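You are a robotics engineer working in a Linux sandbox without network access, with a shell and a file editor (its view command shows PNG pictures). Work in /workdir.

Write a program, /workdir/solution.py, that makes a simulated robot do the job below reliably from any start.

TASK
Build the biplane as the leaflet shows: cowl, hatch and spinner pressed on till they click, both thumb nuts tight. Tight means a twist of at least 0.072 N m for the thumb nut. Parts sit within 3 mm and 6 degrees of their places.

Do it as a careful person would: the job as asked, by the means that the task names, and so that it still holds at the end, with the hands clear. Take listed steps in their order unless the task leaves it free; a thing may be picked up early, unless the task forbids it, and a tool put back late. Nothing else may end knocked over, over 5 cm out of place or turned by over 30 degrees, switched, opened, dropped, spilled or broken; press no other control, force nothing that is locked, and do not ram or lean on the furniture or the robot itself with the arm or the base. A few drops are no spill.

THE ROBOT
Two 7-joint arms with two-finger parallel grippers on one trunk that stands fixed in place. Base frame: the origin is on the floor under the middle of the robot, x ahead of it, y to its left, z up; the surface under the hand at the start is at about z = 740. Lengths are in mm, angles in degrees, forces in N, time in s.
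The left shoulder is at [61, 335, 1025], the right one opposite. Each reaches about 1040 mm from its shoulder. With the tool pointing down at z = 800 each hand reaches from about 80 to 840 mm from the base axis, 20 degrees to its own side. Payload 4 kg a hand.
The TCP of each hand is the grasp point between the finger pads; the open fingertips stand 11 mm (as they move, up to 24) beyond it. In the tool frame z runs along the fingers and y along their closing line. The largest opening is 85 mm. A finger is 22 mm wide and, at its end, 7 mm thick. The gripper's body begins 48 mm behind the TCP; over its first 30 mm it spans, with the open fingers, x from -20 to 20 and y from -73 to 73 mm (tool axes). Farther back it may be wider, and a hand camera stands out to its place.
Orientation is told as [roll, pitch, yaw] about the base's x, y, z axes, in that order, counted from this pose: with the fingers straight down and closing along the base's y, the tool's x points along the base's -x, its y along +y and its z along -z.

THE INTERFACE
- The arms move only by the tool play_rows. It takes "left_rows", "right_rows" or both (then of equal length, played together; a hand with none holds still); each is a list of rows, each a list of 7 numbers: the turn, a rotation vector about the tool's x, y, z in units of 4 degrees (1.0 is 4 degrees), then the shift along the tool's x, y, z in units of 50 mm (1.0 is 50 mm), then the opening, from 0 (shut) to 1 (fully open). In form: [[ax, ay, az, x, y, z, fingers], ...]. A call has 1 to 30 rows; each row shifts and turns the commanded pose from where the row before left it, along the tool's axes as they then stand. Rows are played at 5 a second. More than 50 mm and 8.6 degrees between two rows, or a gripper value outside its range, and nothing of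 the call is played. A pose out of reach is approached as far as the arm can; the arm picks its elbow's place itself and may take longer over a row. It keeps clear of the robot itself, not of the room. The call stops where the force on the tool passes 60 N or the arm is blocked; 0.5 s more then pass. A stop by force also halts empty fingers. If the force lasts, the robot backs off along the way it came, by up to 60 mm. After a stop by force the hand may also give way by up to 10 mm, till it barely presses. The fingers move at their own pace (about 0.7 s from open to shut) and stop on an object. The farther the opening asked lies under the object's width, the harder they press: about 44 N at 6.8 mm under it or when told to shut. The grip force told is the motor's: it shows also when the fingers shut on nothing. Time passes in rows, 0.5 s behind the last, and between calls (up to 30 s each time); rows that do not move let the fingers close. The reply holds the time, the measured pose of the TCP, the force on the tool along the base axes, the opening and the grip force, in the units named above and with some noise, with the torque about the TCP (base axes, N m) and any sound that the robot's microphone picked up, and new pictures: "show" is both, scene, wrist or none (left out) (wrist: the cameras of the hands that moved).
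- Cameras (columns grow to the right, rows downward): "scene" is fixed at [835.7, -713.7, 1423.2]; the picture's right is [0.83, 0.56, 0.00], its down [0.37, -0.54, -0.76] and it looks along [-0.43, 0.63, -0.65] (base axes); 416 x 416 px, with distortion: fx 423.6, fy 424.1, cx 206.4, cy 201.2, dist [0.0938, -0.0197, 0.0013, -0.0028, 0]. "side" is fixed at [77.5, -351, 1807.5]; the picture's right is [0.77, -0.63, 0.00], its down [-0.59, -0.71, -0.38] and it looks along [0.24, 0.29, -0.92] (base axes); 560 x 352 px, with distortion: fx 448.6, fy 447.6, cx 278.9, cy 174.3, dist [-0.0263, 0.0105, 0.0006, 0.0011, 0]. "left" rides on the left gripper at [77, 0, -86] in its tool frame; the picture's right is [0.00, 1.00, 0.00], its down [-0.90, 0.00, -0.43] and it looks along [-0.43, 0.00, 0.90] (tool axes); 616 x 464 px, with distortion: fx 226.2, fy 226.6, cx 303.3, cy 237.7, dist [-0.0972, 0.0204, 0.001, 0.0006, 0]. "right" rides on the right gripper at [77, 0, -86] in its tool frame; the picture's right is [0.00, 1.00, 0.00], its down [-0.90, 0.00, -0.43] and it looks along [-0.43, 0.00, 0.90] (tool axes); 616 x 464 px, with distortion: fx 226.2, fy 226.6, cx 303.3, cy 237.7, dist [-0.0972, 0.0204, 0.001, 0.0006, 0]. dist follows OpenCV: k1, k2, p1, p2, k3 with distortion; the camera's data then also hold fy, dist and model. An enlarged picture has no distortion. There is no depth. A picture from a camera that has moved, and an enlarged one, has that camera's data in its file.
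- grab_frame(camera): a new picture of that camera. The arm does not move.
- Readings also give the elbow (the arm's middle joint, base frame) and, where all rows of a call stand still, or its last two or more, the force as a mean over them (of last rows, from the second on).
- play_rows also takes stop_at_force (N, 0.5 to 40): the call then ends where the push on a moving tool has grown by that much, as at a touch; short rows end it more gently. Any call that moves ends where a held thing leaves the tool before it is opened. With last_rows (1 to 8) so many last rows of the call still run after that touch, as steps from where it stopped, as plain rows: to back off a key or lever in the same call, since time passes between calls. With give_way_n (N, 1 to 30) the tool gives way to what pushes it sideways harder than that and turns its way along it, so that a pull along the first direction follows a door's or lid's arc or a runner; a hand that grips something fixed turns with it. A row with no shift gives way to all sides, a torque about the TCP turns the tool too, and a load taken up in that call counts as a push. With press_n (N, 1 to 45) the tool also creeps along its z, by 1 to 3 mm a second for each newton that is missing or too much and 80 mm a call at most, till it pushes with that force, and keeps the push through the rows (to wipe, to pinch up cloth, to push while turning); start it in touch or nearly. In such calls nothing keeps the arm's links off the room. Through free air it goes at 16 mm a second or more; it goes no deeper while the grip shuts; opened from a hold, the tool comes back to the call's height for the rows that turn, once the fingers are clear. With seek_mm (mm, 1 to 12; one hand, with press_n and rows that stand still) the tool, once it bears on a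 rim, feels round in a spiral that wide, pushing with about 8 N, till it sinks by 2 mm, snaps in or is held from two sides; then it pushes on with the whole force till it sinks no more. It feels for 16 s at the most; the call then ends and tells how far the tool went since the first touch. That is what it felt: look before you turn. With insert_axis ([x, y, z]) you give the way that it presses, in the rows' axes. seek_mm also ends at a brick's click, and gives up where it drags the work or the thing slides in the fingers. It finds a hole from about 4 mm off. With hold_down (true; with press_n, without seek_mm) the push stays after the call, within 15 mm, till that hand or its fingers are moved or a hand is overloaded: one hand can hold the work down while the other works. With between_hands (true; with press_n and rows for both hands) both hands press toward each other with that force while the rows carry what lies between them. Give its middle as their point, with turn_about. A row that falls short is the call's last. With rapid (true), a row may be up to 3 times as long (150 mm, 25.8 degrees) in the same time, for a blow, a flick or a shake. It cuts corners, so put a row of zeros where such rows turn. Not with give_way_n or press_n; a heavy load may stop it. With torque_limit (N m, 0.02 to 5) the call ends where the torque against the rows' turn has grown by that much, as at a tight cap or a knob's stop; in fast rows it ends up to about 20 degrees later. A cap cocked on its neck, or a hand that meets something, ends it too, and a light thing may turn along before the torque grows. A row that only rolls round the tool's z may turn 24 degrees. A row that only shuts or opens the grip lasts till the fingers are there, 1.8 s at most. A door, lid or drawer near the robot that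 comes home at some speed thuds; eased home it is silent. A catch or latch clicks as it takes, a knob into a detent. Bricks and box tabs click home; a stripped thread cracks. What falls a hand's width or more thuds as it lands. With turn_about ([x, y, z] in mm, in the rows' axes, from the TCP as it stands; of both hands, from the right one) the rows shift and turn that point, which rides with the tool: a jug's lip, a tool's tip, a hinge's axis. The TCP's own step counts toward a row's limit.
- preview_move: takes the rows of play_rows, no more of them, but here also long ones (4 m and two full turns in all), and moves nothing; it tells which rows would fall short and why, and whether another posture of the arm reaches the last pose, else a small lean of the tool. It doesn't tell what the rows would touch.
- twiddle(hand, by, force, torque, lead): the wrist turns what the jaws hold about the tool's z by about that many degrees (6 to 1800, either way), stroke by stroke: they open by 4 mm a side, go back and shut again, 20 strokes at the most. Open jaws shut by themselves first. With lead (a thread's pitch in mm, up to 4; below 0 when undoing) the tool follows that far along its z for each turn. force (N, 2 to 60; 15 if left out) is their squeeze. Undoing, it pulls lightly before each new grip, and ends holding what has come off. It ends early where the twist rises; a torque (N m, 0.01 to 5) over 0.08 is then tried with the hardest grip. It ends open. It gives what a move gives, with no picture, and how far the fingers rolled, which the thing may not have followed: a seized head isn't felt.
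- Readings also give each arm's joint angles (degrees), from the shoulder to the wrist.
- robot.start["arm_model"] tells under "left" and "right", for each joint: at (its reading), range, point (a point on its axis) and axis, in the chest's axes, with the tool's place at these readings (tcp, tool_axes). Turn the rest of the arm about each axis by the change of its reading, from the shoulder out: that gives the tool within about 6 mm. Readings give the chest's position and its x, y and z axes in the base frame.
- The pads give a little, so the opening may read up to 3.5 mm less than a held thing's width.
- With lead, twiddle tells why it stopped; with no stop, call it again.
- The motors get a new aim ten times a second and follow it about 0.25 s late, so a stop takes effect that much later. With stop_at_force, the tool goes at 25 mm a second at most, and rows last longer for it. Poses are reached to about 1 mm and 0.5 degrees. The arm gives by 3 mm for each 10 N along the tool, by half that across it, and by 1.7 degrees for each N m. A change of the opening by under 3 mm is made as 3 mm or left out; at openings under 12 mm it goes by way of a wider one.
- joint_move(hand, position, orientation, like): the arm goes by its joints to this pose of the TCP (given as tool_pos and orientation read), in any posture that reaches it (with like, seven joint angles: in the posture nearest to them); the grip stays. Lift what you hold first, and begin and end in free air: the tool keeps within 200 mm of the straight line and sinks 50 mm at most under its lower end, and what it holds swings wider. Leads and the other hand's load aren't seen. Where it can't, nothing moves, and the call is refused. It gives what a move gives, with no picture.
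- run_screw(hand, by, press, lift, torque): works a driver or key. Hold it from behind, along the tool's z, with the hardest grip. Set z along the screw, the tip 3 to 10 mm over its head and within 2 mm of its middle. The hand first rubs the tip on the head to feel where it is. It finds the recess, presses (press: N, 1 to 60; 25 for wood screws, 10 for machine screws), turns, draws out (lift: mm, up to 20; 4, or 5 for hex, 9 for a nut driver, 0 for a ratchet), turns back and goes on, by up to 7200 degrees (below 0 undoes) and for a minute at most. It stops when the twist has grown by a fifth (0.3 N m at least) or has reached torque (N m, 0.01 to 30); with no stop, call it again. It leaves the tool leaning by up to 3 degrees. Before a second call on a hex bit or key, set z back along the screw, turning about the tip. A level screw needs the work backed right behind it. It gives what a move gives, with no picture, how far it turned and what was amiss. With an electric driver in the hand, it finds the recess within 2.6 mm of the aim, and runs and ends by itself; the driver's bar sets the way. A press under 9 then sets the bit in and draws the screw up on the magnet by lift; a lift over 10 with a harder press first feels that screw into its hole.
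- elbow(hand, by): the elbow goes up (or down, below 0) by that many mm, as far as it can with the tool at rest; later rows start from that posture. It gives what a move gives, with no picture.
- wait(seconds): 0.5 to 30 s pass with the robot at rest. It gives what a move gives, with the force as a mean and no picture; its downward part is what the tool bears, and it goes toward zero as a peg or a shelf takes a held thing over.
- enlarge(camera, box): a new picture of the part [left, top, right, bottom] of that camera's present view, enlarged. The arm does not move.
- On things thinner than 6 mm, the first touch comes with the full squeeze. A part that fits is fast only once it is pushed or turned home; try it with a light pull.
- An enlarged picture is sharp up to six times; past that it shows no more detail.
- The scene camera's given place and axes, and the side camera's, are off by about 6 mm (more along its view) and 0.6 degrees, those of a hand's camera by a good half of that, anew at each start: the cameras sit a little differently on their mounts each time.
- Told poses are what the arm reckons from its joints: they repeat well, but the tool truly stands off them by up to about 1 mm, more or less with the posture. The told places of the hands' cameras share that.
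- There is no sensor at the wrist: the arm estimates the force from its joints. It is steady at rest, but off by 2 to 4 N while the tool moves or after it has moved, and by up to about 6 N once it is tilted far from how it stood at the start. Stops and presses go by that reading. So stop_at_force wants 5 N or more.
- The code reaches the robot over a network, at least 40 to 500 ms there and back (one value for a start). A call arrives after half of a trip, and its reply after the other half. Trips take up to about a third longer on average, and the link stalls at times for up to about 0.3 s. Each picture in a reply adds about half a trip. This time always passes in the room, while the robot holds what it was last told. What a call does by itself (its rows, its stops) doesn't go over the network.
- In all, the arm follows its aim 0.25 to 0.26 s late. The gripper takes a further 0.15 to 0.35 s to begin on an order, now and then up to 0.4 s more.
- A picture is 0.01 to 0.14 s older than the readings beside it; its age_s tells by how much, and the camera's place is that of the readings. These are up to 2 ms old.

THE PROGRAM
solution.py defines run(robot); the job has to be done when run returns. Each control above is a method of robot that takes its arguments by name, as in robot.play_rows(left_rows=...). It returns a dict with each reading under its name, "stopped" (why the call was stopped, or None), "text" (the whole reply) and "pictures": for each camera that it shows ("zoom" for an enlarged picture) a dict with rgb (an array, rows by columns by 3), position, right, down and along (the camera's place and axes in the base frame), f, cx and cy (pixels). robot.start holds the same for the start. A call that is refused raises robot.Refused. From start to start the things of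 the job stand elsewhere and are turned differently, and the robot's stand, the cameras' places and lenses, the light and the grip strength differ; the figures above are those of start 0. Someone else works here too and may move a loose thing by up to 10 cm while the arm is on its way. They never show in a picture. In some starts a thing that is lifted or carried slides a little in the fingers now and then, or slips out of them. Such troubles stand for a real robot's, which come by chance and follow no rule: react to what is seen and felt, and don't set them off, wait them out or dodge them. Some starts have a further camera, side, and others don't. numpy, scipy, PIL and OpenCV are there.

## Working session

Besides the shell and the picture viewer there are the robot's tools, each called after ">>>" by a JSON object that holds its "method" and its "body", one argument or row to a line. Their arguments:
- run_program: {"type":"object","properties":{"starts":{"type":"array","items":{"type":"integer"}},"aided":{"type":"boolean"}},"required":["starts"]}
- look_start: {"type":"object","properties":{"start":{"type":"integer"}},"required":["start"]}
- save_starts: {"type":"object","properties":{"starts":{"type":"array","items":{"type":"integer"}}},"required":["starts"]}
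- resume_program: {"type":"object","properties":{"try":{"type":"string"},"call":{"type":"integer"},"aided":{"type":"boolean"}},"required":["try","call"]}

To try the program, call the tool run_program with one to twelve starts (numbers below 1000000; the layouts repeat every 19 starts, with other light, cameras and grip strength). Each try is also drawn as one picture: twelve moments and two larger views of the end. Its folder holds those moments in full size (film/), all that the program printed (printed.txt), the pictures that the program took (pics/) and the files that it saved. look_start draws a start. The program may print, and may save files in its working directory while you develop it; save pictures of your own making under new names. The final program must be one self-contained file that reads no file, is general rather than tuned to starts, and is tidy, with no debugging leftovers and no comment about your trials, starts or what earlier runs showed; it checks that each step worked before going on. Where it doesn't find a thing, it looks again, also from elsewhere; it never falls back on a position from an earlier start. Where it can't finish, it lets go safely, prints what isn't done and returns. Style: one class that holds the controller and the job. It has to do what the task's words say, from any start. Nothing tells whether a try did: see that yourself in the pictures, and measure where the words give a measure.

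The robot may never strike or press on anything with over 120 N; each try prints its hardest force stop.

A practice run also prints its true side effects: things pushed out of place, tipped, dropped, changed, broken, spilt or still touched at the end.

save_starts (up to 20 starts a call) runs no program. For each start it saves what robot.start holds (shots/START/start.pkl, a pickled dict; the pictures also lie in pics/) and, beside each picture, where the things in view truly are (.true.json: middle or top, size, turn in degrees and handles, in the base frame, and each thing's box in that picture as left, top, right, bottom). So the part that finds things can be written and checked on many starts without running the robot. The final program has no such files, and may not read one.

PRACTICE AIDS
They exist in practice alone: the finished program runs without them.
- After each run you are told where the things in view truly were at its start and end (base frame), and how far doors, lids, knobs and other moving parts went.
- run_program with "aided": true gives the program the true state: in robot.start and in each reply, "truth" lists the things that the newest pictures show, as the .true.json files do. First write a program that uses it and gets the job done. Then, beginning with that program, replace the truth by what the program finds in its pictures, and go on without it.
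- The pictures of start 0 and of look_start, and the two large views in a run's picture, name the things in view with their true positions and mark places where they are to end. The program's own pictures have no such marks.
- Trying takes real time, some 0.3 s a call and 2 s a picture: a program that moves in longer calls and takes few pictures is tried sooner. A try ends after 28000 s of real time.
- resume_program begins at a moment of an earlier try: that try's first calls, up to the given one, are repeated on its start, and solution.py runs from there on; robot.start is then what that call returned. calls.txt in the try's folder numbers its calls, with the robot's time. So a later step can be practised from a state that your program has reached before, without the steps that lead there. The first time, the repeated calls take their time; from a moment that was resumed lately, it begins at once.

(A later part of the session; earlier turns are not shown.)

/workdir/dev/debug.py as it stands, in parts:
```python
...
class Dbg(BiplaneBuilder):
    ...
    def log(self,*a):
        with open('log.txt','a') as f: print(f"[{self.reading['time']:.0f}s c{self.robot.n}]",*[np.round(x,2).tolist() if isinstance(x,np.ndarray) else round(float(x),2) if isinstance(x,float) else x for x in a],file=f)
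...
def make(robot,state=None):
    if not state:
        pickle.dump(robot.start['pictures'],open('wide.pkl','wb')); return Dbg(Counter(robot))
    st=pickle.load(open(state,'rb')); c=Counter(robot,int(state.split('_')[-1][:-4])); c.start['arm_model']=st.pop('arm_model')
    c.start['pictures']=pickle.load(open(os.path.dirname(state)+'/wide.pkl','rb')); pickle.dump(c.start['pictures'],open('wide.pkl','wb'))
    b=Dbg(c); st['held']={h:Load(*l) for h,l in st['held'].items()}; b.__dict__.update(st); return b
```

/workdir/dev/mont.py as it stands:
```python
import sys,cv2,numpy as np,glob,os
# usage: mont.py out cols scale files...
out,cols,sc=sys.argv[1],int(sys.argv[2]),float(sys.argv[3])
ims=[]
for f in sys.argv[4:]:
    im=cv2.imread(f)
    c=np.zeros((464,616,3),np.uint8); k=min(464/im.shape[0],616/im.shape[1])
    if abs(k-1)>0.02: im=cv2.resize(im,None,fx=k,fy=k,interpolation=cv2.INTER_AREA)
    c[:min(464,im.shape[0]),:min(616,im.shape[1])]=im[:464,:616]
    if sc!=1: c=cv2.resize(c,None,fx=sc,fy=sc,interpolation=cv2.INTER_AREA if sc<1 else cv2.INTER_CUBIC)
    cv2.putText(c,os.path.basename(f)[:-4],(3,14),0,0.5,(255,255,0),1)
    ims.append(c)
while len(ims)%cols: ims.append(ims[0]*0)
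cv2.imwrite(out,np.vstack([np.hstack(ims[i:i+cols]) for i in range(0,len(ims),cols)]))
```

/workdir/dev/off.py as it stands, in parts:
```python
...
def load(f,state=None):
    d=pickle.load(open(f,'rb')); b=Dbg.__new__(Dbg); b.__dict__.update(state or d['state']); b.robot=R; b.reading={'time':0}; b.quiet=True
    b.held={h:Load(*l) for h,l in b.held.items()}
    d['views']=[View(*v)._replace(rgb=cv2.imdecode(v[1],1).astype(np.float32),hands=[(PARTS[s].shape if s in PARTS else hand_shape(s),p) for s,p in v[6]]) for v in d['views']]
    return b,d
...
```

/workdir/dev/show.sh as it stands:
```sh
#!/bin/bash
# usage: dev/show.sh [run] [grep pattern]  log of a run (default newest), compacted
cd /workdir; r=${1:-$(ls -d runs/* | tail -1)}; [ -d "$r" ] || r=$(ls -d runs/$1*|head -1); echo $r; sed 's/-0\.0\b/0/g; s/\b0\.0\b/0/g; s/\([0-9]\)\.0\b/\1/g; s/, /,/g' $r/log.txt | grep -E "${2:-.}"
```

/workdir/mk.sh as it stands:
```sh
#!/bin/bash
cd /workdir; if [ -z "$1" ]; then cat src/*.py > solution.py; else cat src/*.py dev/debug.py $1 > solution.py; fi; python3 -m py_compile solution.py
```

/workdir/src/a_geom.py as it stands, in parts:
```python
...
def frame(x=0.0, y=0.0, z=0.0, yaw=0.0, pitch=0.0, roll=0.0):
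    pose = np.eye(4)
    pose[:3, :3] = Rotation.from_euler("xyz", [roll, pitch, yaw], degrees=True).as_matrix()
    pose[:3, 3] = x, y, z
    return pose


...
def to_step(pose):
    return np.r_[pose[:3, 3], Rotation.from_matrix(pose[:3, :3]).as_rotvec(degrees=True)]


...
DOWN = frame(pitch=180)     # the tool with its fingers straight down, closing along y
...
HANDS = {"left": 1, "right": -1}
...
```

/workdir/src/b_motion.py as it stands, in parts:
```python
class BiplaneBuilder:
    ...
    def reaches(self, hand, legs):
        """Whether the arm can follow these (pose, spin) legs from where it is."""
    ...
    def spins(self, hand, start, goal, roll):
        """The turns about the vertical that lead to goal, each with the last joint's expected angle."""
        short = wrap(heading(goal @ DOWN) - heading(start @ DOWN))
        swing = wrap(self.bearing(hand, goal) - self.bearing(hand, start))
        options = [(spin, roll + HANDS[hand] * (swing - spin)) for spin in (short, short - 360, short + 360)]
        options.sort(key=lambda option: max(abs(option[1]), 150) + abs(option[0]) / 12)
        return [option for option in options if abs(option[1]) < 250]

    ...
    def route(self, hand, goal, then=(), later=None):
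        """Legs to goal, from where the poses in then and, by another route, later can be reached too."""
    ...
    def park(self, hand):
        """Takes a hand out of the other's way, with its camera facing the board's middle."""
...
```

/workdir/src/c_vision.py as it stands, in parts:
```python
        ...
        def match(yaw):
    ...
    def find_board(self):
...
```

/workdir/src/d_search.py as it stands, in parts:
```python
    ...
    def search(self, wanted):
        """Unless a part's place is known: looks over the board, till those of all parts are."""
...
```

```bash
cd /workdir; dev/show.sh 031_start123 | awk '/MOUNT propeller/{p=1} p' | grep -v 'fit[0-9]* fuselage' | head -24 | cut -c1-190; dev/show.sh 031_start123 "NOT ARR|PATH"; dev/show.sh 031_start110 "NOT ARR|PATH"
```

```text
[548s c327] ==== MOUNT propeller
[553s c331] PLAN propeller left grip [-4,0,-7,0,0,0] gap 16 from [-14.8,335,30,0,0,0] to [-86.8,0.9,44,0,0,0.1] 0.5s
[559s c334] fit62 propeller 0.21 doubt 0.27 d [-0.7,-0.3,0,0,0,-1.6]
[559s c334] !! TROUBLE propeller RuntimeError('the propeller is not where it was')
[561s c335] fingers left 91.2 -> 85.2 0
[588s c348] PLANE [-0.2,0.9,0,0,0,-0.1] True
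[593s c352] cand65 propeller []
[613s c360] cand66 propeller []
[628s c367] cand67 propeller []
[637s c373] cand68 propeller [[247,129]]
[663s c384] cand69 propeller []
[678s c390] cand70 propeller []
[688s c396] cand71 propeller []
[695s c402] cand72 propeller []
[709s c409] cand73 propeller []
[729s c417] cand74 propeller []
[744s c424] cand75 propeller []
[752s c430] cand76 propeller [[248,123]]
[778s c441] cand77 propeller []
[793s c447] cand78 propeller []
[803s c453] cand79 propeller []
[809s c459] cand80 propeller []
[813s c461] CHECKPOINT end call 461 real 436 cpu 51
runs/031_start123
[451s c256] !! NOT ARRIVED left [-1.09,-1.1,-21.11,0.32,-0.5,-0.04] None
[460s c263] !! NOT ARRIVED left [0.61,1.05,20.93,-0.46,0.6,-0.07] None
[490s c287] !! NOT ARRIVED left [-2.56,-1.14,-19.66,0.18,-0.5,-0.39] None
runs/031_start110
[327s c215] !! NOT ARRIVED right [-0.47,0.83,-20.11,0.5,-0.32,0.16] None
[337s c225] !! NOT ARRIVED right [0.35,-1.26,20.3,-0.4,0.46,-0.3] None
[361s c248] !! PATH right -0.09 3 hand of 4
[419s c290] !! PATH left -0.1 0 hand of 4
```

```bash
cd /workdir; python3 dev/mont.py /tmp/m.jpg 3 0.75 runs/031_start101/f087_spinner_0.jpg runs/031_start101/f091_Rspinner_0.jpg runs/031_start101/f092_spinner_0.jpg runs/031_start101/f102_spinner_0.jpg runs/031_start101/f106_Rspinner_0.jpg runs/031_start123/f062_propeller_0.jpg; dev/show.sh 031_start110 | grep -B6 -A3 "NOT ARR" | cut -c1-160 | head -40; sed -n 212,226p runs/031_start110/calls.txt
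```

```text
[304s c192] watch True [64,167,203] [-0.4,-21.9,-89.7]
[305s c195] fit38 fuselage 0.99 doubt 0.08 d [-1,-1.4,-0.1,0,0.1,-0.4]
[305s c195] fit39 fuselage 0.96 doubt 0.24 d [0.4,-0.3,0.2,0,-0.1,0]
[305s c195] fit40 hatch 0.89 doubt 0.07 d [-0.2,-0.6,-1.3,-0.6,-0.1,0.3]
[307s c196] feed clearance 0.73
[317s c203] push stopped left [0.4,0,-8.2] dF [2,0,1] w 38.1
[327s c215] !! NOT ARRIVED right [-0.47,0.83,-20.11,0.5,-0.32,0.16] None
[332s c222] press False -4.2/3 -4.1/6 -4.1/9 -4.1/12 -4/15 -4/18 -3.7/20 -3.6/22 -3.1/24 -2.6/27 -2.3/29 -2/31 -1.6/34 -1.4/36 -1.1/39 -0.5/41 2.2/39 2.3/43
[337s c225] !! NOT ARRIVED right [0.35,-1.26,20.3,-0.4,0.46,-0.3] None
[339s c229] fit41 fuselage 0.99 doubt 0.07 d [-0.1,-1,-0.1,-0.1,0,-0.2]
[339s c229] fit42 fuselage 0.97 doubt 0.25 d [1.2,0.1,0.2,0,-0.1,0.2]
[339s c229] fit43 hatch 0.70 doubt 0.08 d [0.3,0.7,-3,0.3,1,0]
212 324.3 s play_rows
213 325.1 s play_rows
214 325.9 s play_rows
215 327.0 s wait
216 327.8 s play_rows
217 328.5 s play_rows
218 329.3 s play_rows
219 330.1 s play_rows
220 330.9 s play_rows
221 331.7 s play_rows
222 332.5 s play_rows
223 333.4 s play_rows
224 335.9 s play_rows
225 337.0 s wait
226 338.0 s play_rows
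```

View /tmp/m.jpg

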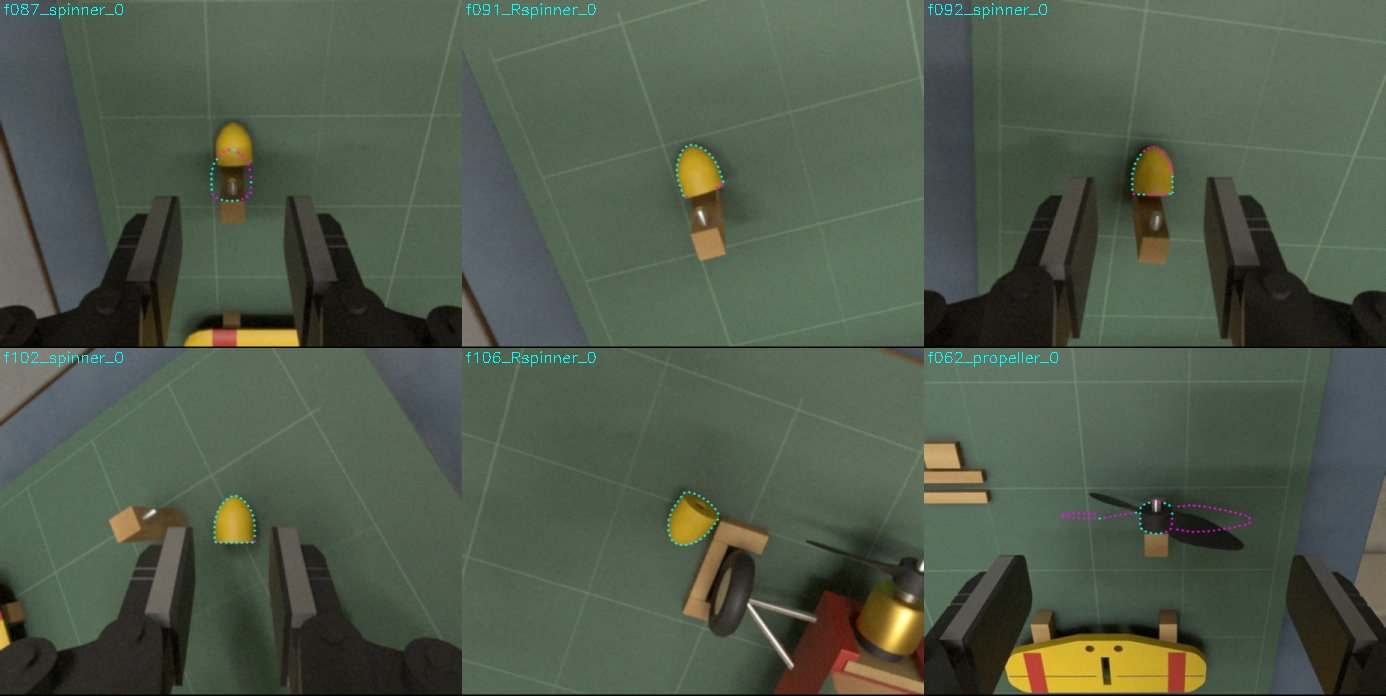

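```bash
cd /workdir; echo SPINNER; for r in runs/02[5-9]* runs/03*; do dev/show.sh $r | grep -A1 -m1 "PLAN spinner" | tail -1 | sed "s|^|$r |" | cut -c6-120; done; echo PROP; for r in runs/02[5-9]* runs/03*; do dev/show.sh $r | grep -A1 -m1 "PLAN propeller" | tail -1 | sed "s|^|$r |"| cut -c6-120; done; echo PRESS; for r in runs/02[5-9]* runs/03*; do dev/show.sh $r "MOUNT (hatch|cowl|spinner)|press|PLAN (cowl|hatch)" | sed 's/^\[[^]]*\] //; s/==== MOUNT //; s/PLAN [a-z]* [a-z]* grip \(\[[^]]*\]\).*/\1/' | tr '\n' ' ' | cut -c6-520; echo; done
```

```text
SPINNER
029_start101 [806s c450] fit84 spinner 1.00 doubt 0.24 d [0.1,-0.5,0,0,0,0.8]
029_start106 [574s c400] fit73 spinner 1.00 doubt 0.25 d [2,-0.6,0,0,0,0.4]
031_start101 [594s c347] fit87 spinner 0.40 doubt 0.36 d [1.5,-0.6,0,0,0,0]
031_start102 [599s c356] fit67 spinner 1.00 doubt 0.25 d [0.9,-0.3,0,0,0,0.7]
031_start106 [478s c331] fit65 spinner 1.00 doubt 0.25 d [1.6,-0.9,0,0,0,0.5]
031_start110 [526s c369] fit88 spinner 0.89 doubt 0.25 d [0,-0.1,0,0,0,0.2]
031_start113 [555s c355] fit68 spinner 1.00 doubt 0.25 d [-0.6,-0.2,0,0,0,0.4]
031_start118 [472s c327] fit66 spinner 1.00 doubt 0.26 d [1.9,-0.6,0,0,0,0.2]
PROP
029_start101 [600s c344] fit65 propeller 0.92 doubt 0.17 d [-1.6,-1.5,0,0,0,0]
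029_start106 [524s c364] fit66 propeller 0.89 doubt 0.19 d [-1.8,-1.3,-0.1,0,0,-0.2]
031_start101 [545s c315] fit70 propeller 0.90 doubt 0.17 d [-1.5,-1.5,0,0,0,0]
031_start102 [546s c323] fit60 propeller 0.86 doubt 0.17 d [-2.2,-0.2,-0.1,0,0,0]
031_start106 [428s c295] fit58 propeller 0.91 doubt 0.18 d [-1.5,-1,-0.1,0,0,-0.2]
031_start110 [476s c335] fit71 propeller 0.88 doubt 0.17 d [-1.6,1.1,-0.1,0,0,0.2]
031_start113 [504s c320] fit61 propeller 0.91 doubt 0.18 d [-1.7,-0.4,-0.1,0,0,-0.2]
031_start118 [425s c294] fit59 propeller 0.88 doubt 0.17 d [-2.7,-0.1,0,0,0,0.5]
031_start123 [559s c334] fit62 propeller 0.21 doubt 0.27 d [-0.7,-0.3,0,0,0,-1.6]
PRESS
025_start0 

026_start0 

027_start0 

028_start0 

029_start101 hatch [0,0,2,0,0,0] press True -1.2/3 -1.1/6 -1/8 -0.3/11 cowl [0,0,2,0,0,0] [0,0,2,0,0,0] press True -1.6/3 -1.5/7 -1.3/10 -0.3/12 spinner press False -0.4/2 -0.4/2 -0.2/3 -0.1/5 0.1/5 0.3/6 0.4/6 0.5/8 0.6/9 0.6/9 0.6/11 0.6/11 0.7/12 0.8/14 0.9/14 1/15 1.1/17 press False 0.9/1 0.9/3 0.9/3 1.2/5 1.2/5 1.3/6 1.3/6 1.4/8 1.5/9 1.6/10 1.6/11 1.8/11 2/13 2.3/13 2.6/14 2.8/15 3/16 3.2/16 press False 0.8/0 0.8/1 0.8/1 0.9/3 1/4 1.1/5 1.1/6 1.1/6 1.3/8 1.4/8 1.4/10 1.8/11 2/11 2.2/11 2.3/13 2.5/13 2.7/

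029_start102 hatch [0,0,2,0,0,0] press True -1.8/3 -1.7/7 -1.6/11 -0.7/12 cowl 

029_start106 hatch [0,0,2,0,0,0] press True -1.5/3 -1.4/6 -1.2/10 -0.4/12 cowl [0,0,2,0,0,0] press True -1.8/4 -1.6/8 -0.5/12 spinner press True -1.7/2 -1.7/2 -1.5/3 -1.2/4 -1/6 -1/5 -0.7/9 -0.7/9 -0.5/10 -0.3/11 -0.1/11 0.1/13 1.1/12 

030_start101 

031_start101 hatch [0,0,2,0,0,0] press True -1.7/2 -1.5/5 -1.3/8 -0.2/10 cowl [0,0,2,0,0,0] press True -4/3 -4/6 -3.9/10 -3.5/12 -2.4/14 -1.6/17 -1/18 -0.8/23 1.3/23 spinner 

031_start102 hatch [0,0,2,0,0,0] press True -1.6/3 -1.5/6 -1.5/9 -1.3/12 -0.4/14 cowl [0,0,2,0,0,0] press True -1.9/4 -1.7/8 -0.7/11 spinner press True -0.7/2 -0.7/1 -0.5/3 -0.8/4 -0.6/4 -0.4/5 -0.3/6 -0.2/6 -0.2/7 0.1/9 0.2/10 0.4/9 0.6/10 0.8/11 0.9/12 1/12 1.1/13 1.3/14 2.5/14 

031_start106 hatch [0,0,2,0,0,0] press True -1.6/3 -1.4/6 -1.3/9 -0.3/12 cowl [0,0,2,0,0,0] press True -2.3/3 -2.1/7 -1/10 spinner press True -2.5/-0 -2.2/1 -2/3 -2/4 -1.8/6 -1.7/6 -1.5/7 -0.9/8 -0.8/8 0.2/8 

031_start110 hatch [0,0,2,0,0,0] press False -4.2/3 -4.1/6 -4.1/9 -4.1/12 -4/15 -4/18 -3.7/20 -3.6/22 -3.1/24 -2.6/27 -2.3/29 -2/31 -1.6/34 -1.4/36 -1.1/39 -0.5/41 2.2/39 2.3/43 press True -1.8/0 -1.6/2 -1.3/4 -1/6 -0.8/9 -0.8/12 -0.8/15 -0.8/18 -0.6/22 -0.5/24 -0.2/27 cowl [0,0,2,0,0,0] press True -1.8/3 -1.5/7 -1.5/11 -1.4/14 -1.3/18 -1.2/21 -1/22 -0.3/27 -0.3/32 spinner press True -0.8/-0 -0.5/2 -0.4/2 0/3 0.2/4 0.4/6 0.5/6 0.7/8 0.8/7 1.6/10 1.7/10 1.8/11 2.5/10 

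031_start113 hatch [0,0,2,0,0,0] press True -1.8/3 -1.6/6 -1.5/10 -0.6/12 cowl [0,0,2,0,0,0] press False -4/4 -3.9/8 -3.8/12 -3.8/16 -3.4/18 -3.3/21 -3.2/25 -3.2/29 -2.6/33 -1.5/33 3.8/27 3.8/32 4/36 press True -1.8/2 -1.7/4 -1.6/8 -1.5/12 -1.4/16 -0.8/18 spinner press True -1.6/-0 -1.3/2 -1.2/2 -1.1/4 -1/4 -0.9/6 -0.8/6 -0.7/8 -0.6/8 0.6/9 

031_start118 hatch [0,0,2,0,0,0] press True -1.6/2 -1.5/4 -1.4/7 -1.2/10 -0.3/14 cowl [0,0,2,0,0,0] press True -3.2/1 -2.7/3 -2.4/7 -1.6/12 spinner 

031_start123 hatch [0,0,2,0,0,0] press True -1.6/3 -1.4/6 -1.2/9 -0.5/12 cowl [0,0,2,0,0,0] press False -3.8/3 -3.7/7 -3.7/10 -3.7/14 -3.6/17 -3.2/20 -2.7/22 -1.9/26 -1.5/28 -1/29 -1/34 -0.9/35 -0.7/41 0/42 2.1/40 2.2/44 press True -3.5/4 -3.4/7 -3.2/10 -2.9/13 -2.3/16 -2.2/20 -2/23 -2/27 -1.9/30 -1.8/34 -1.3/35 -1.2/39 0.9/39 

031_start128 hatch [0,0,2,0,0,0] press True -2/2 -1.9/5 -1.7/8 -0.7/11 cowl [12,0,7,47,0,174] press False -3.6/4 -3.6/8 -3.4/12 -2.5/15 -1.8/18 -1/20 -0.7/23 -0.1/27 0.3/29 2.5/30 5.3/26 
```

```bash
cd /workdir; for r in runs/02[5-9]* runs/03*; do python3 - "$r" <<'E'
import sys,re
L=open(sys.argv[1]+'/log.txt').read().split('\n')
last=None;npick=0;out=[]
for i,l in enumerate(L):
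    m=re.match(r'\[(\d+)s c(\d+)\] PLAN (.*?) (left|right) grip',l)
    if m: name=m[3]
    m=re.match(r'\[(\d+)s c(\d+)\] fingers \w+ 0.0 -> ([\d.]+)',l)
    if m: last=(int(m[1]),int(m[2]),m[3]); npick+=1
    if 'left the tool' in l or 'slipped' in l and 'left the tool' not in L[i-1]:
        c=re.search(r'c(\d+)',l)[1]; t=re.search(r'\[(\d+)s',L[i+1] if l[0]==' ' else l)
        out.append(f"OUT {name} w{last[2]} pick#{npick} +{int(c)-last[1]}calls +{int(t[1])-last[0] if t else '?'}s {re.search(r'row \d+',l)[0] if 'row ' in l else ''}")
    m=re.match(r'\[(\d+)s c(\d+)\] fit\d+ (.*?) ([\d.]+) doubt [\d.]+ d \[(.*)\]',l)
    if m and last and m[3]==name and int(m[2])-last[1]<16 and int(m[2])>last[1] and float(m[4])>.8:
        d=[float(x) for x in m[5].split(',')]
        if (abs(d[0])>2.5 or abs(d[2])>2.5 or abs(d[4])>4) and (not out or not out[-1].startswith(f'slid {name}')): out.append(f'slid {name} pick#{npick} {d[0]},{d[2]},{d[4]}')
print(sys.argv[1][5:],npick,'picks:',' | '.join(out))
E
done
```

```text
025_start0 1 picks: 
026_start0 1 picks: 
027_start0 8 picks: 
028_start0 6 picks: 
029_start101 17 picks: OUT propeller w79.6 pick#7 +4calls +9s row 10 | slid propeller pick#9 -1.3,2.0,-11.7 | OUT left wing w58.0 pick#16 +3calls +8s row 16
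029_start102 3 picks: 
029_start106 14 picks: 
031_start101 9 picks: slid propeller pick#7 -0.0,-0.7,12.6 | OUT spinner w14.4 pick#8 +1calls +3s row 6 | OUT spinner w13.9 pick#9 +3calls +9s row 10
031_start102 26 picks: 
031_start106 17 picks: slid fin pick#9 1.4,-2.9,-0.5
031_start110 18 picks: slid cowl pick#4 0.3,-4.6,-0.0 | slid spinner pick#7 -1.6,1.8,-7.4 | slid left nut pick#15 0.2,-2.7,-0.1
031_start113 8 picks: slid spinner pick#7 -0.5,0.1,-5.3 | OUT tailplane w42.0 pick#8 +3calls +6s row 11
031_start118 7 picks: slid spinner pick#7 5.6,4.3,7.5
031_start123 5 picks: 
031_start128 4 picks: Traceback (most recent call last):
  File "<stdin>", line 13, in <module>
NameError: name 'name' is not defined
```

```bash
cd /workdir; dev/show.sh 031_start102 "nut" | grep -E "PLAN|rec|RELEASE|TROUBLE|MOUNT" | cut -c1-170 | head -44; echo; dev/show.sh 031_start106 "nut" | grep -E "PLAN|rec|RELEASE|TROUBLE|MOUNT" | cut -c1-170 | head -14;  dev/show.sh 031_start113 "tailplane" | grep -E "PLAN|rec|RELEASE|TROUBLE|MOUNT" | cut -c1-170 | head -9
```

```text
[154s c90] rec19 left nut 0.83 [-129.2,-320.4,0.5,0,0,-36] 2.1s
[255s c142] rec24 right nut 0.84 [247.5,-260.2,1.6,155.2,91,0] 1.8s
[993s c629] ==== MOUNT left nut
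[998s c633] PLAN left nut right grip [0,0,4,0,0,0] gap 16 from [-129.2,-320.4,0.5,0,0,-36] to [0.4,25.7,120,0,0,90.1] 0.2s
[1283s c680] ==== MOUNT right nut
[1283s c680] NO PLAN right nut 0.1s
[1303s c684] PLAN right nut right grip [-1,0,10,178,0,23] gap 16 from [247.5,-260.2,1.6,128.1,-126.5,0] to [-40,-240,13,-0.3,180,0] 16.6s
[1331s c696] RELEASE right nut rel seat [-41.7,-218.1,-106.2,0.3,179.8,-0.2]
[1348s c706] rec142 right nut 0.79 [-40.2,-240.4,13.7,-45.7,-174.1,-0.1] 1.8s
[1348s c706] NO PLAN right nut 0.1s
[1348s c708] PLAN right nut right grip [0,0,12,0,180,0] gap 16 from [-40.2,-240.3,13.7,45.7,174.1,0] to [-40,-240,13,-0.3,180,0] 12.7s
[1387s c720] RELEASE right nut rel seat [-40,-217.8,-106.7,0.2,-179.9,0.2]
[1399s c730] rec144 right nut 0.81 [-39.3,-240,14.1,127,127.4,0] 1.7s
[1399s c730] NO PLAN right nut 0.1s
[1399s c732] PLAN right nut right grip [0,0,12,-180,0,0] gap 16 from [-39.3,-240,14.1,127.1,127.5,0] to [-40,-240,13,-0.3,180,0] 12.8s
[1444s c744] RELEASE right nut rel seat [-40.3,-217.9,-106.9,-0.1,-179.9,0.2]
[1460s c754] rec146 right nut 0.80 [-39.4,-240.3,13.8,-127.5,127,-0.1] 1.7s
[1460s c754] NO PLAN right nut 0.1s
[1460s c756] PLAN right nut right grip [0,0,12,-180,0,0] gap 16 from [-39.4,-240.3,13.8,-155.7,-90.3,0] to [-40,-240,13,-0.3,180,0] 12.3s
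[1507s c769] RELEASE right nut rel seat [-40.4,-217.4,-107.3,-0.4,180,-0.2]
[1523s c779] rec148 right nut 0.81 [-39.4,-239.6,13.5,155.5,90.4,0.1] 1.6s
[1523s c779] NO PLAN right nut 0.1s
[1523s c781] PLAN right nut right grip [0,0,12,-180,0,0] gap 16 from [-39.4,-239.6,13.5,155.6,90.5,0] to [-40,-240,13,-0.3,180,0] 12.6s
[1570s c794] RELEASE right nut rel seat [-40.5,-218.3,-107.6,0.4,-179.8,-0.2]
[1586s c804] rec150 right nut 0.80 [-38.9,-240.5,13.9,156,89.4,0.1] 1.8s
[1586s c804] NO PLAN right nut 0.1s
[1586s c806] PLAN right nut right grip [0,0,12,0,180,0] gap 16 from [-38.9,-240.5,13.9,46.1,-174,0] to [-40,-240,13,-0.3,180,0] 12.2s
[1626s c818] RELEASE right nut rel seat [-40.1,-218.4,-107.1,0.3,179.9,0]
[1638s c828] rec152 right nut 0.80 [-38.9,-240.9,13.8,-46.3,173.8,-0.2] 1.8s
[1638s c828] NO PLAN right nut 0.1s
[1638s c830] PLAN right nut right grip [0,0,12,0,180,0] gap 16 from [-38.9,-240.9,13.8,-46.3,173.9,0] to [-40,-240,13,-0.3,180,0] 12.7s
[1679s c842] RELEASE right nut rel seat [-40.5,-218.2,-107.2,0.1,180,0.2]
[1691s c852] rec154 right nut 0.81 [-39.2,-240.2,13.7,-155.8,-90.1,0] 2.0s
[1691s c852] NO PLAN right nut 0.1s
[1691s c854] PLAN right nut right grip [0,0,12,-180,0,0] gap 16 from [-39.2,-240.2,13.7,155.8,90.1,0] to [-40,-240,13,-0.3,180,0] 12.6s
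[1739s c867] RELEASE right nut rel seat [-40.5,-218,-107,0.2,-179.9,-0.5]
[1755s c877] rec156 right nut 0.80 [-39.7,-240.1,13.5,-127.3,127.2,-0.2] 2.0s
[1755s c877] NO PLAN right nut 0.1s
[1755s c879] PLAN right nut right grip [0,0,12,0,180,0] gap 16 from [-39.7,-240.1,13.5,-127.3,127.2,0] to [-40,-240,13,-0.3,180,0] 13.0s
[1805s c892] RELEASE right nut rel seat [-40.3,-217.4,-107.1,0.3,179.9,0]
[1818s c902] rec158 right nut 0.80 [-39.6,-239.6,13.6,-0.6,179.9,-0.1] 1.9s
[1818s c902] NO PLAN right nut 0.1s
[1818s c904] PLAN right nut right grip [0,0,12,0,180,0] gap 16 from [-39.6,-239.6,13.6,-0.6,180,0] to [-40,-240,13,-0.3,180,0] 12.8s
[1857s c916] RELEASE right nut rel seat [-41,-217.7,-106.3,-0.3,-179.9,0.2]

[172s c103] rec20 left nut 0.86 [4.4,-142,0.4,0.1,0.1,35.5] 2.3s
[193s c121] rec22 right nut 0.85 [-177.9,-326.4,1.4,74.6,-163.6,0.1] 2.0s
[612s c436] PLAN left nut right grip [0,0,4,0,0,0] gap 16 from [4.4,-142,0.4,0,0,35.5] to [-40,-240,0,0,0,0.1] 2.1s
[638s c448] RELEASE left nut rel seat [-39.6,-263.1,-120.5,-0.1,0.1,-0.1]
[654s c459] rec87 left nut 0.82 [-39.7,-238.7,0.3,0.1,0,14.4] 2.2s
[866s c619] ==== MOUNT left nut
[870s c623] PLAN left nut right grip [0,0,4,0,0,180] gap 16 from [-39.7,-238.7,0.3,0,0,-135.6] to [0.2,25.2,120,0,0,-89.8] 0.2s
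[1138s c668] ==== MOUNT right nut
[1138s c668] NO PLAN right nut 0.1s
[1157s c736] NO PLAN right nut 12.5s
[1157s c736] !! TROUBLE right nut RuntimeError('no hand can get at the right nut')
[1211s c773] rec144 right nut 0.85 [-179.1,-326.4,1,-45.1,-174.2,0.1] 1.8s
[1211s c773] NO PLAN right nut 0.1s
[1230s c843] NO PLAN right nut 13.7s
[600s c391] ==== MOUNT tailplane
[607s c395] PLAN tailplane left grip [15,0,1,0,0,90] gap 16 from [70.5,305,12,0,0,0] to [149.5,-1,60,0,0,-0.1] 1.8s
[627s c405] !! TROUBLE tailplane RuntimeError('the tailplane slipped out of the fingers')
[679s c434] rec89 tailplane 0.96 [180.6,79.5,6,-8.2,179.3,0.2] 2.3s
[679s c434] NO PLAN tailplane 0.2s
[679s c434] NO PLAN tailplane 0.3s
[679s c434] !! TROUBLE tailplane RuntimeError('no hand can get at the tailplane')
[731s c461] rec93 tailplane 0.96 [180.7,79.5,6,-8.3,179.2,0.2] 2.1s
[731s c461] NO PLAN tailplane 0.1s
```

```bash
cd /workdir; python3 dev/mont.py /tmp/m.jpg 2 0.9 runs/031_start113/f089_Rtailplane_0.jpg runs/031_start113/f089_Rtailplane_1.jpg; python3 - <<'E'
import pickle,glob
d=pickle.load(open(sorted(glob.glob('/workdir/shots/*/start.pkl'))[0],'rb'))
import pprint; pprint.pprint(d['arm_model']['left'],width=200,compact=True); print(d['text'][:1500])
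E
```

```text
{'at': [10.86, 23.46, -29.74, 82.57, 11.69, 77.01, 138.79],
 'axis': [[0.0, 0.0, -1.0], [0.1884, 0.9821, 0.0], [0.391, -0.075, 0.9173], [0.6105, 0.767, -0.1975], [0.7336, -0.6416, -0.2242], [0.6583, 0.7527, -0.0001], [0.0004, -0.0004, -1.0]],
 'point': [[60.0, 330.0, -128.4], [61.0, 335.3, 0.0], [144.5, 325.8, 193.0], [222.8, 305.1, 387.2], [371.8, 166.5, 341.8], [449.4, 98.4, 318.0], [449.4, 98.2, 150.6]],
 'range': [[-175.0, 175.0], [-126.0, 126.0], [-175.0, 175.0], [2.0, 145.0], [-175.0, 175.0], [-117.0, 117.0], [-175.0, 175.0]],
 'slides': [False, False, False, False, False, False, False],
 'tcp': [449.5, 98.1, 8.5],
 'tool_axes': [[-1.0, -0.0007, -0.0004], [-0.0007, 1.0, -0.0004], [0.0004, -0.0004, -1.0]]}
time: 0.0
left_tool_pos: [449.3, 98.2, 1033.4]
left_orientation: [0.0, 0.0, 0.1]
left_ft_force: [0.0, 0.0, 0.0]
left_ft_torque: [0.0, 0.0, 0.0]
left_grip_width: 85.3
left_gripper_force: 0.1
left_joint angles: [10.9, 23.5, -29.7, 82.6, 11.7, 77.0, 138.8]
left_elbow: [223.1, 305.0, 1412.3]
right_tool_pos: [442.6, -315.9, 1071.1]
right_orientation: [0.0, 0.0, 0.0]
right_ft_force: [0.0, 0.0, 0.0]
right_ft_torque: [0.0, 0.0, 0.0]
right_grip_width: 85.3
right_gripper_force: 0.1
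right_joint angles: [-50.2, 34.3, -89.0, 89.0, 34.4, 90.2, 141.5]
right_elbow: [200.0, -516.1, 1376.0]
chest position: [-0.2, 0.0, 1024.9]
chest axes: [[1.0, 0.0004, 0.0], [-0.0004, 1.0, 0.0], [0.0, 0.0, 1.0]]
```

View /tmp/m.jpg

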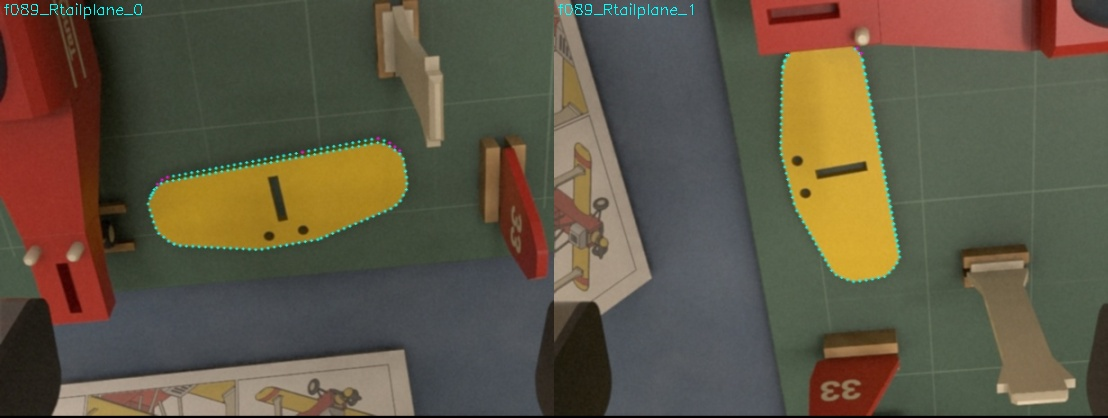

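```bash
cd /workdir; dev/show.sh 031_start123 "PLAN|rec|PATH|cand" | head -22 | cut -c1-150; ls runs/031_start123 | grep -E "search|Rrec|receiver" | grep jpg; dev/show.sh 031_start123 | awk '/MOUNT cowl/{p=1} p' | head -32 | cut -c1-130; for r in runs/029* runs/031*; do dev/show.sh $r "(RELEASE|DONE) (cowl|hatch)" | sed 's/^\[[^]]*\] //; s/==== //; s/rel seat//' | tr '\n' ' '; echo; done
```

```text
runs/031_start123
[82s c51] cand11 battery [[-6,-145]]
[92s c59] rec12 battery 0.90 [-6.6,-147.3,0.3,-0.2,-0.3,80.5] 3.5s
[92s c59] cand13 receiver [[41,322]]
[118s c70] rec14 receiver 0.96 [38.9,314.9,0.5,0.2,0,174] 3.4s
[118s c70] cand15 hatch [[16,-213],[301,-61]]
[144s c81] rec16 hatch 0.90 [16.7,-212.2,0.4,0.2,-0.1,-75.2] 3.7s
[144s c81] cand17 cowl []
[144s c81] cand18 left nut [[-120,-187],[-128,-275],[200,-385]]
[159s c89] rec19 left nut 0.85 [-119.3,-187.3,0.1,0,0,5.5] 2.1s
[159s c89] cand20 right nut [[-128,-275],[200,-385]]
[172s c97] rec21 right nut 0.83 [-126.2,-275.6,0,0,0.1,-120.6] 2.0s
[190s c104] cand22 cowl [[-19,398]]
[201s c112] rec23 cowl 0.92 [-17.2,393.3,0.6,0.3,0,125] 3.0s
[213s c116] PLAN battery right grip [0,0,15,0,0,0] gap 16 from [-6.7,-147.3,0.3,0,0,80.5] to [64,0,49,0,0,0] 3.5s
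[263s c145] CHECKPOINT before receiver call 145 real 183 cpu 33
[263s c145] ==== MOUNT receiver
[275s c150] PLAN receiver left grip [0,0,11,0,0,0] gap 16 from [39,314.9,0.5,0,0,174] to [-38.9,0.2,53,0,0,0] 1.2s
[281s c153] fit31 receiver 0.92 doubt 0.19 d [-0.2,-0.6,0,0,0,1.5]
[301s c164] fit34 receiver 0.78 doubt 0.16 d [-0.8,0.3,0.4,0,0.6,0]
[316s c173] RELEASE receiver rel seat [0.8,0.1,0.1,-0.2,-0.1,0.1]
[321s c178] fit37 receiver 0.87 doubt 0.18 d [0.1,0.4,0,0.2,0,-0.2]
f011_search_0.jpg
f014_Rreceiver_0.jpg
f014_Rreceiver_1.jpg
f022_search_0.jpg
f031_receiver_0.jpg
f034_receiver_0.jpg
f034_receiver_1.jpg
f037_receiver_0.jpg
f037_receiver_1.jpg
f065_search_0.jpg
f066_search_0.jpg
f067_search_0.jpg
f068_search_0.jpg
f069_search_0.jpg
f070_search_0.jpg
f071_search_0.jpg
f072_search_0.jpg
f073_search_0.jpg
f074_search_0.jpg
f075_search_0.jpg
f076_search_0.jpg
f077_search_0.jpg
f078_search_0.jpg
f079_search_0.jpg
f080_search_0.jpg
[386s c216] ==== MOUNT cowl
[397s c221] PLAN cowl left grip [0,0,2,0,0,0] gap 16 from [-17.2,393.3,0.6,0,0,125] to [-38.5,0.4,60,0,0,-0.1] 0.5s
[404s c224] fit45 cowl 0.98 doubt 0.11 d [-0.3,-1,0.2,0,0,0]
[411s c227] fingers left 0 -> 38.1 37.7
[422s c232] watch True [-108,-149,200] [-0.4,-21.6,64.8]
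[423s c235] fit46 fuselage 0.91 doubt 0.15 d [0.6,-0.3,0.5,0,0.1,0.1]
[423s c235] fit47 fuselage 0.87 doubt 0.32 d [0.3,-0.2,0.4,0.2,0.1,0.1]
[423s c235] fit48 cowl 0.96 doubt 0.10 d [-0.5,0.7,-1.6,0.6,0.2,-0.1]
[426s c236] feed clearance 0.93
[438s c243] push stopped left [-0.6,0.1,-7.8] dF [0,-2,0] w 38.1
[451s c256] !! NOT ARRIVED left [-1.09,-1.1,-21.11,0.32,-0.5,-0.04] None
[455s c260] press False -3.8/3 -3.7/7 -3.7/10 -3.7/14 -3.6/17 -3.2/20 -2.7/22 -1.9/26 -1.5/28 -1/29 -1/34 -0.9/35 -0.7/41 0/42 2.1
[460s c263] !! NOT ARRIVED left [0.61,1.05,20.93,-0.46,0.6,-0.07] None
[463s c267] fit49 fuselage 0.66 doubt 0.16 d [-1.2,1.4,0.3,-0.1,0.1,0.1]
[463s c267] fit50 fuselage 0.85 doubt 0.35 d [-1.8,1.3,1.2,0,0.2,-0.2]
[463s c267] fit51 cowl 0.82 doubt 0.12 d [-0.1,-0.2,-4,0,5.4,0]
[466s c268] feed clearance -0.29
[478s c275] push stopped left [-0.1,0.2,-7.5] dF [1,-2,-1] w 38.1
[490s c287] !! NOT ARRIVED left [-2.56,-1.14,-19.66,0.18,-0.5,-0.39] None
   c289 play_rows {'heard': 'snap'}
[492s c289] press True -3.5/4 -3.4/7 -3.2/10 -2.9/13 -2.3/16 -2.2/20 -2/23 -2/27 -1.9/30 -1.8/34 -1.3/35 -1.2/39 0.9/39
[493s c290] RELEASE cowl rel seat [1.3,-1.8,-0.7,-0.3,-0.6,0.4]
[495s c291] fingers left 44.1 -> 44.4 0.1
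[499s c295] fit52 fuselage 0.95 doubt 0.18 d [1,-0.4,0.6,0,0,0.1]
[499s c295] fit53 fuselage 0.89 doubt 0.33 d [0.7,-0.6,0.4,0.2,0.1,0]
[499s c295] fit54 cowl 0.99 doubt 0.08 d [0,-0.1,0.4,0,-0.1,-0.1]
[499s c295] ==== DONE cowl True rel seat [0,-0.1,1,-0.1,-0.1,-0.1]
[499s c295] CHECKPOINT before motor call 295 real 317 cpu 42
[499s c295] ==== MOUNT motor
[504s c299] PLAN motor left grip [-21,0,-6,0,0,0] gap 16 from [-20.8,235,16,0,0,0] to [-57.6,0.9,44,0,0,0.1] 0.6s
[508s c302] fit55 motor 0.94 doubt 0.17 d [0.3,-0.3,0.1,0,0,0.1]
[515s c305] fingers left 0 -> 21.9 36.7
runs/029_start101 RELEASE hatch  [0.6,0.6,0.1,0.1,-0.1,0.2] DONE hatch True  [0,0,0.1,-0.1,-0.2,-0.1] RELEASE cowl  [-0.1,0.2,0.4,-0.2,-0.1,0] DONE cowl True  [0,0,0.4,-0.1,-0.2,0] 
runs/029_start102 RELEASE hatch  [-0.3,-0.3,1.3,0,-0.2,0.2] DONE hatch True  [-0.1,0,1.1,-0.1,-0.2,0] 
runs/029_start106 RELEASE hatch  [0.5,0.8,0.6,0.3,-0.1,0.1] DONE hatch True  [-0.1,0,0.5,0.2,-0.4,-0.1] RELEASE cowl  [0.1,0.2,1.1,0.2,0,0] DONE cowl True  [0.1,-0.1,0.7,0.2,-0.3,-0.2] 
runs/031_start101 RELEASE hatch  [0.5,-0.1,0,-0.3,0.2,-0.1] DONE hatch True  [0.1,0,0.2,-0.2,-0.2,0.1] RELEASE cowl  [0.2,-0.4,-1.2,0,-0.2,0.2] DONE cowl True  [0,0.1,0.4,0,-0.2,0] 
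runs/031_start102 RELEASE hatch  [0.2,0.4,0.2,0,-0.2,-0.3] DONE hatch True  [0.2,0.2,0.2,0.1,-0.2,-0.3] RELEASE cowl  [-0.2,0.1,1.5,0,0,0.1] DONE cowl True  [0.1,0,0.9,-0.2,0,0.1] 
runs/031_start106 RELEASE hatch  [0.2,0.5,0.3,0.3,-0.1,-0.1] DONE hatch True  [-0.1,0,0.3,0.1,-0.5,-0.4] RELEASE cowl  [-0.1,-0.1,1.4,0.6,-0.2,0] DONE cowl True  [0.1,-0.1,1,0.2,-0.3,-0.3] 
runs/031_start110 RELEASE hatch  [1,0.7,1.4,0,-0.2,0] DONE hatch True  [0,-0.2,1.5,-0.1,0,-0.4] RELEASE cowl  [0.6,-0.6,0.9,-0.1,-0.1,0.1] DONE cowl True  [0,-0.1,1.1,0.1,0,-0.1] 
runs/031_start113 RELEASE hatch  [0.4,-0.3,0.7,-0.3,0,0.3] DONE hatch True  [-0.1,-0.1,0.4,0.1,-0.1,0.1] RELEASE cowl  [0.2,0.4,1.4,-0.3,0,0] DONE cowl True  [0.2,0,0.6,-0.1,0,-0.5] 
runs/031_start118 RELEASE hatch  [0,0,0.5,-0.2,0,0] DONE hatch True  [0,0.1,0.5,0,-0.1,-0.1] RELEASE cowl  [0.4,-1,3,-0.6,0,-0.1] DONE cowl True  [0,0,1.3,0,-0.3,0.3] 
runs/031_start123 RELEASE hatch  [0.1,0.7,0.4,0.3,-0.1,-0.2] DONE hatch True  [0.2,-0.1,0.3,-0.3,-0.1,-0.5] RELEASE cowl  [1.3,-1.8,-0.7,-0.3,-0.6,0.4] DONE cowl True  [0,-0.1,1,-0.1,-0.1,-0.1] 
runs/031_start128 RELEASE hatch  [0.2,-0.5,0.4,-0.2,0.2,-0.2] DONE hatch True  [0.4,0.1,-0.2,0.1,-0.5,0] RELEASE cowl  [-64.4,-141.7,-16.9,-2.2,1.1,179.9] 
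```

```bash
cd /workdir; cd runs/031_start123; python3 ../../dev/mont.py /tmp/m.jpg 3 0.75 f011_search_0.jpg f022_search_0.jpg f031_receiver_0.jpg f045_cowl_0.jpg f055_motor_0.jpg f066_search_0.jpg
```

```text
(no output)
```

View /tmp/m.jpg

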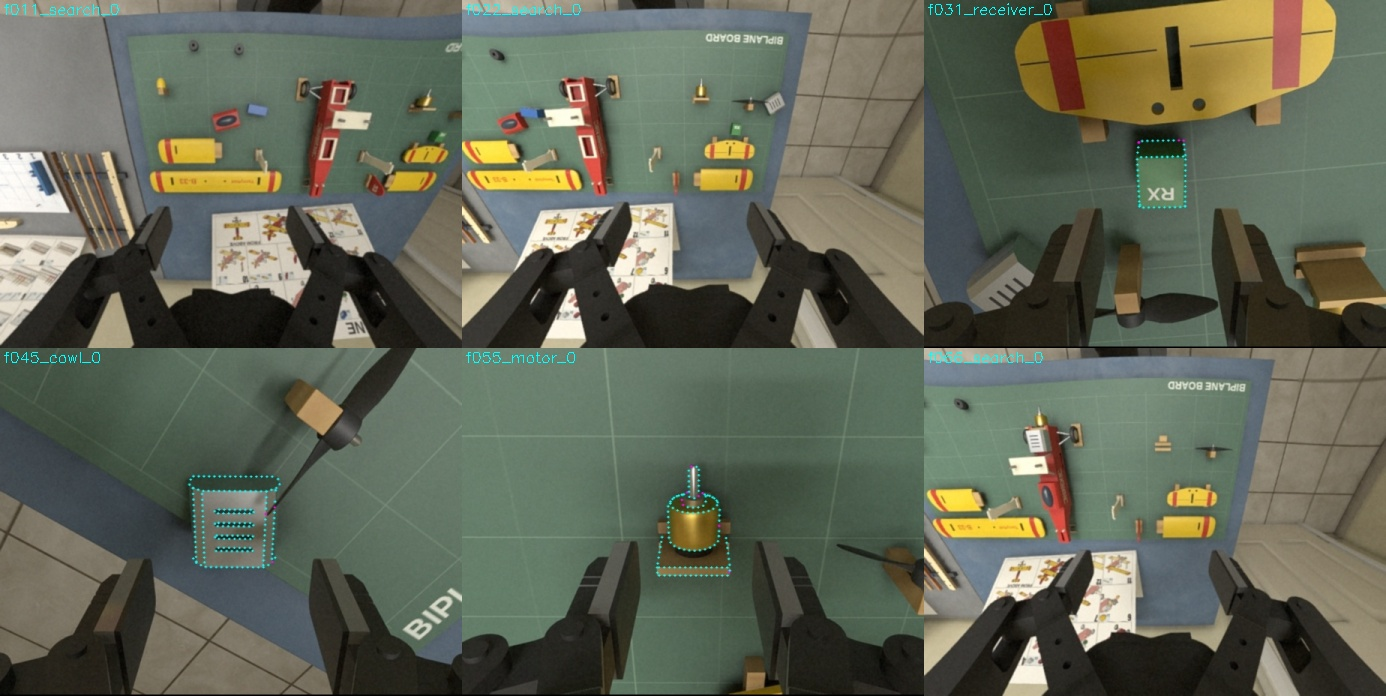

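```bash
cd /workdir; cat > dev/e6.py <<'E'
def run(robot):
    b=make(robot); b.find_board(); b.park('left'); b.park('right'); print(to_step(b.board).round())
    def why(): 
        t=b.robot.lasttext; i=t.find('fall short'); return t[max(0,i-40):i+260].replace('\n',' ')
    shown=0
    for xy in ((200,-291),(240,-200),(230,-400)):
      for lean in (0,45,-30):
        s=''
        for z in (930,860,790,750):
            s+=f' z{z} '
            for yaw in range(0,360,45):
                g=frame(*xy,z,yaw,-lean)@DOWN
                ok=any(b.reaches('right',[(g,sp)]) for sp,_ in b.spins('right',b.aim['right'],g,b.reading['right_joint angles'][6]))
                s+='#' if ok else '.'
                if not ok and shown<3 and yaw==90: shown+=1; print(xy,z,why())
        print(xy,lean,s)
    for hand,side in HANDS.items():
      for xy in ((430,0),(430,-180),(550,-180)):
        for lean in (45,68,90):
            s=''
            for roll in range(0,360,45):
                g=frame(*xy,980,roll=-side*lean)@DOWN@frame(yaw=roll)
                s+='#' if b.route(hand,g@frame(z=-120),[g]) else '.'
            print(hand,xy,lean,s)
E
./mk.sh dev/e6.py
```

```text
(no output)
```

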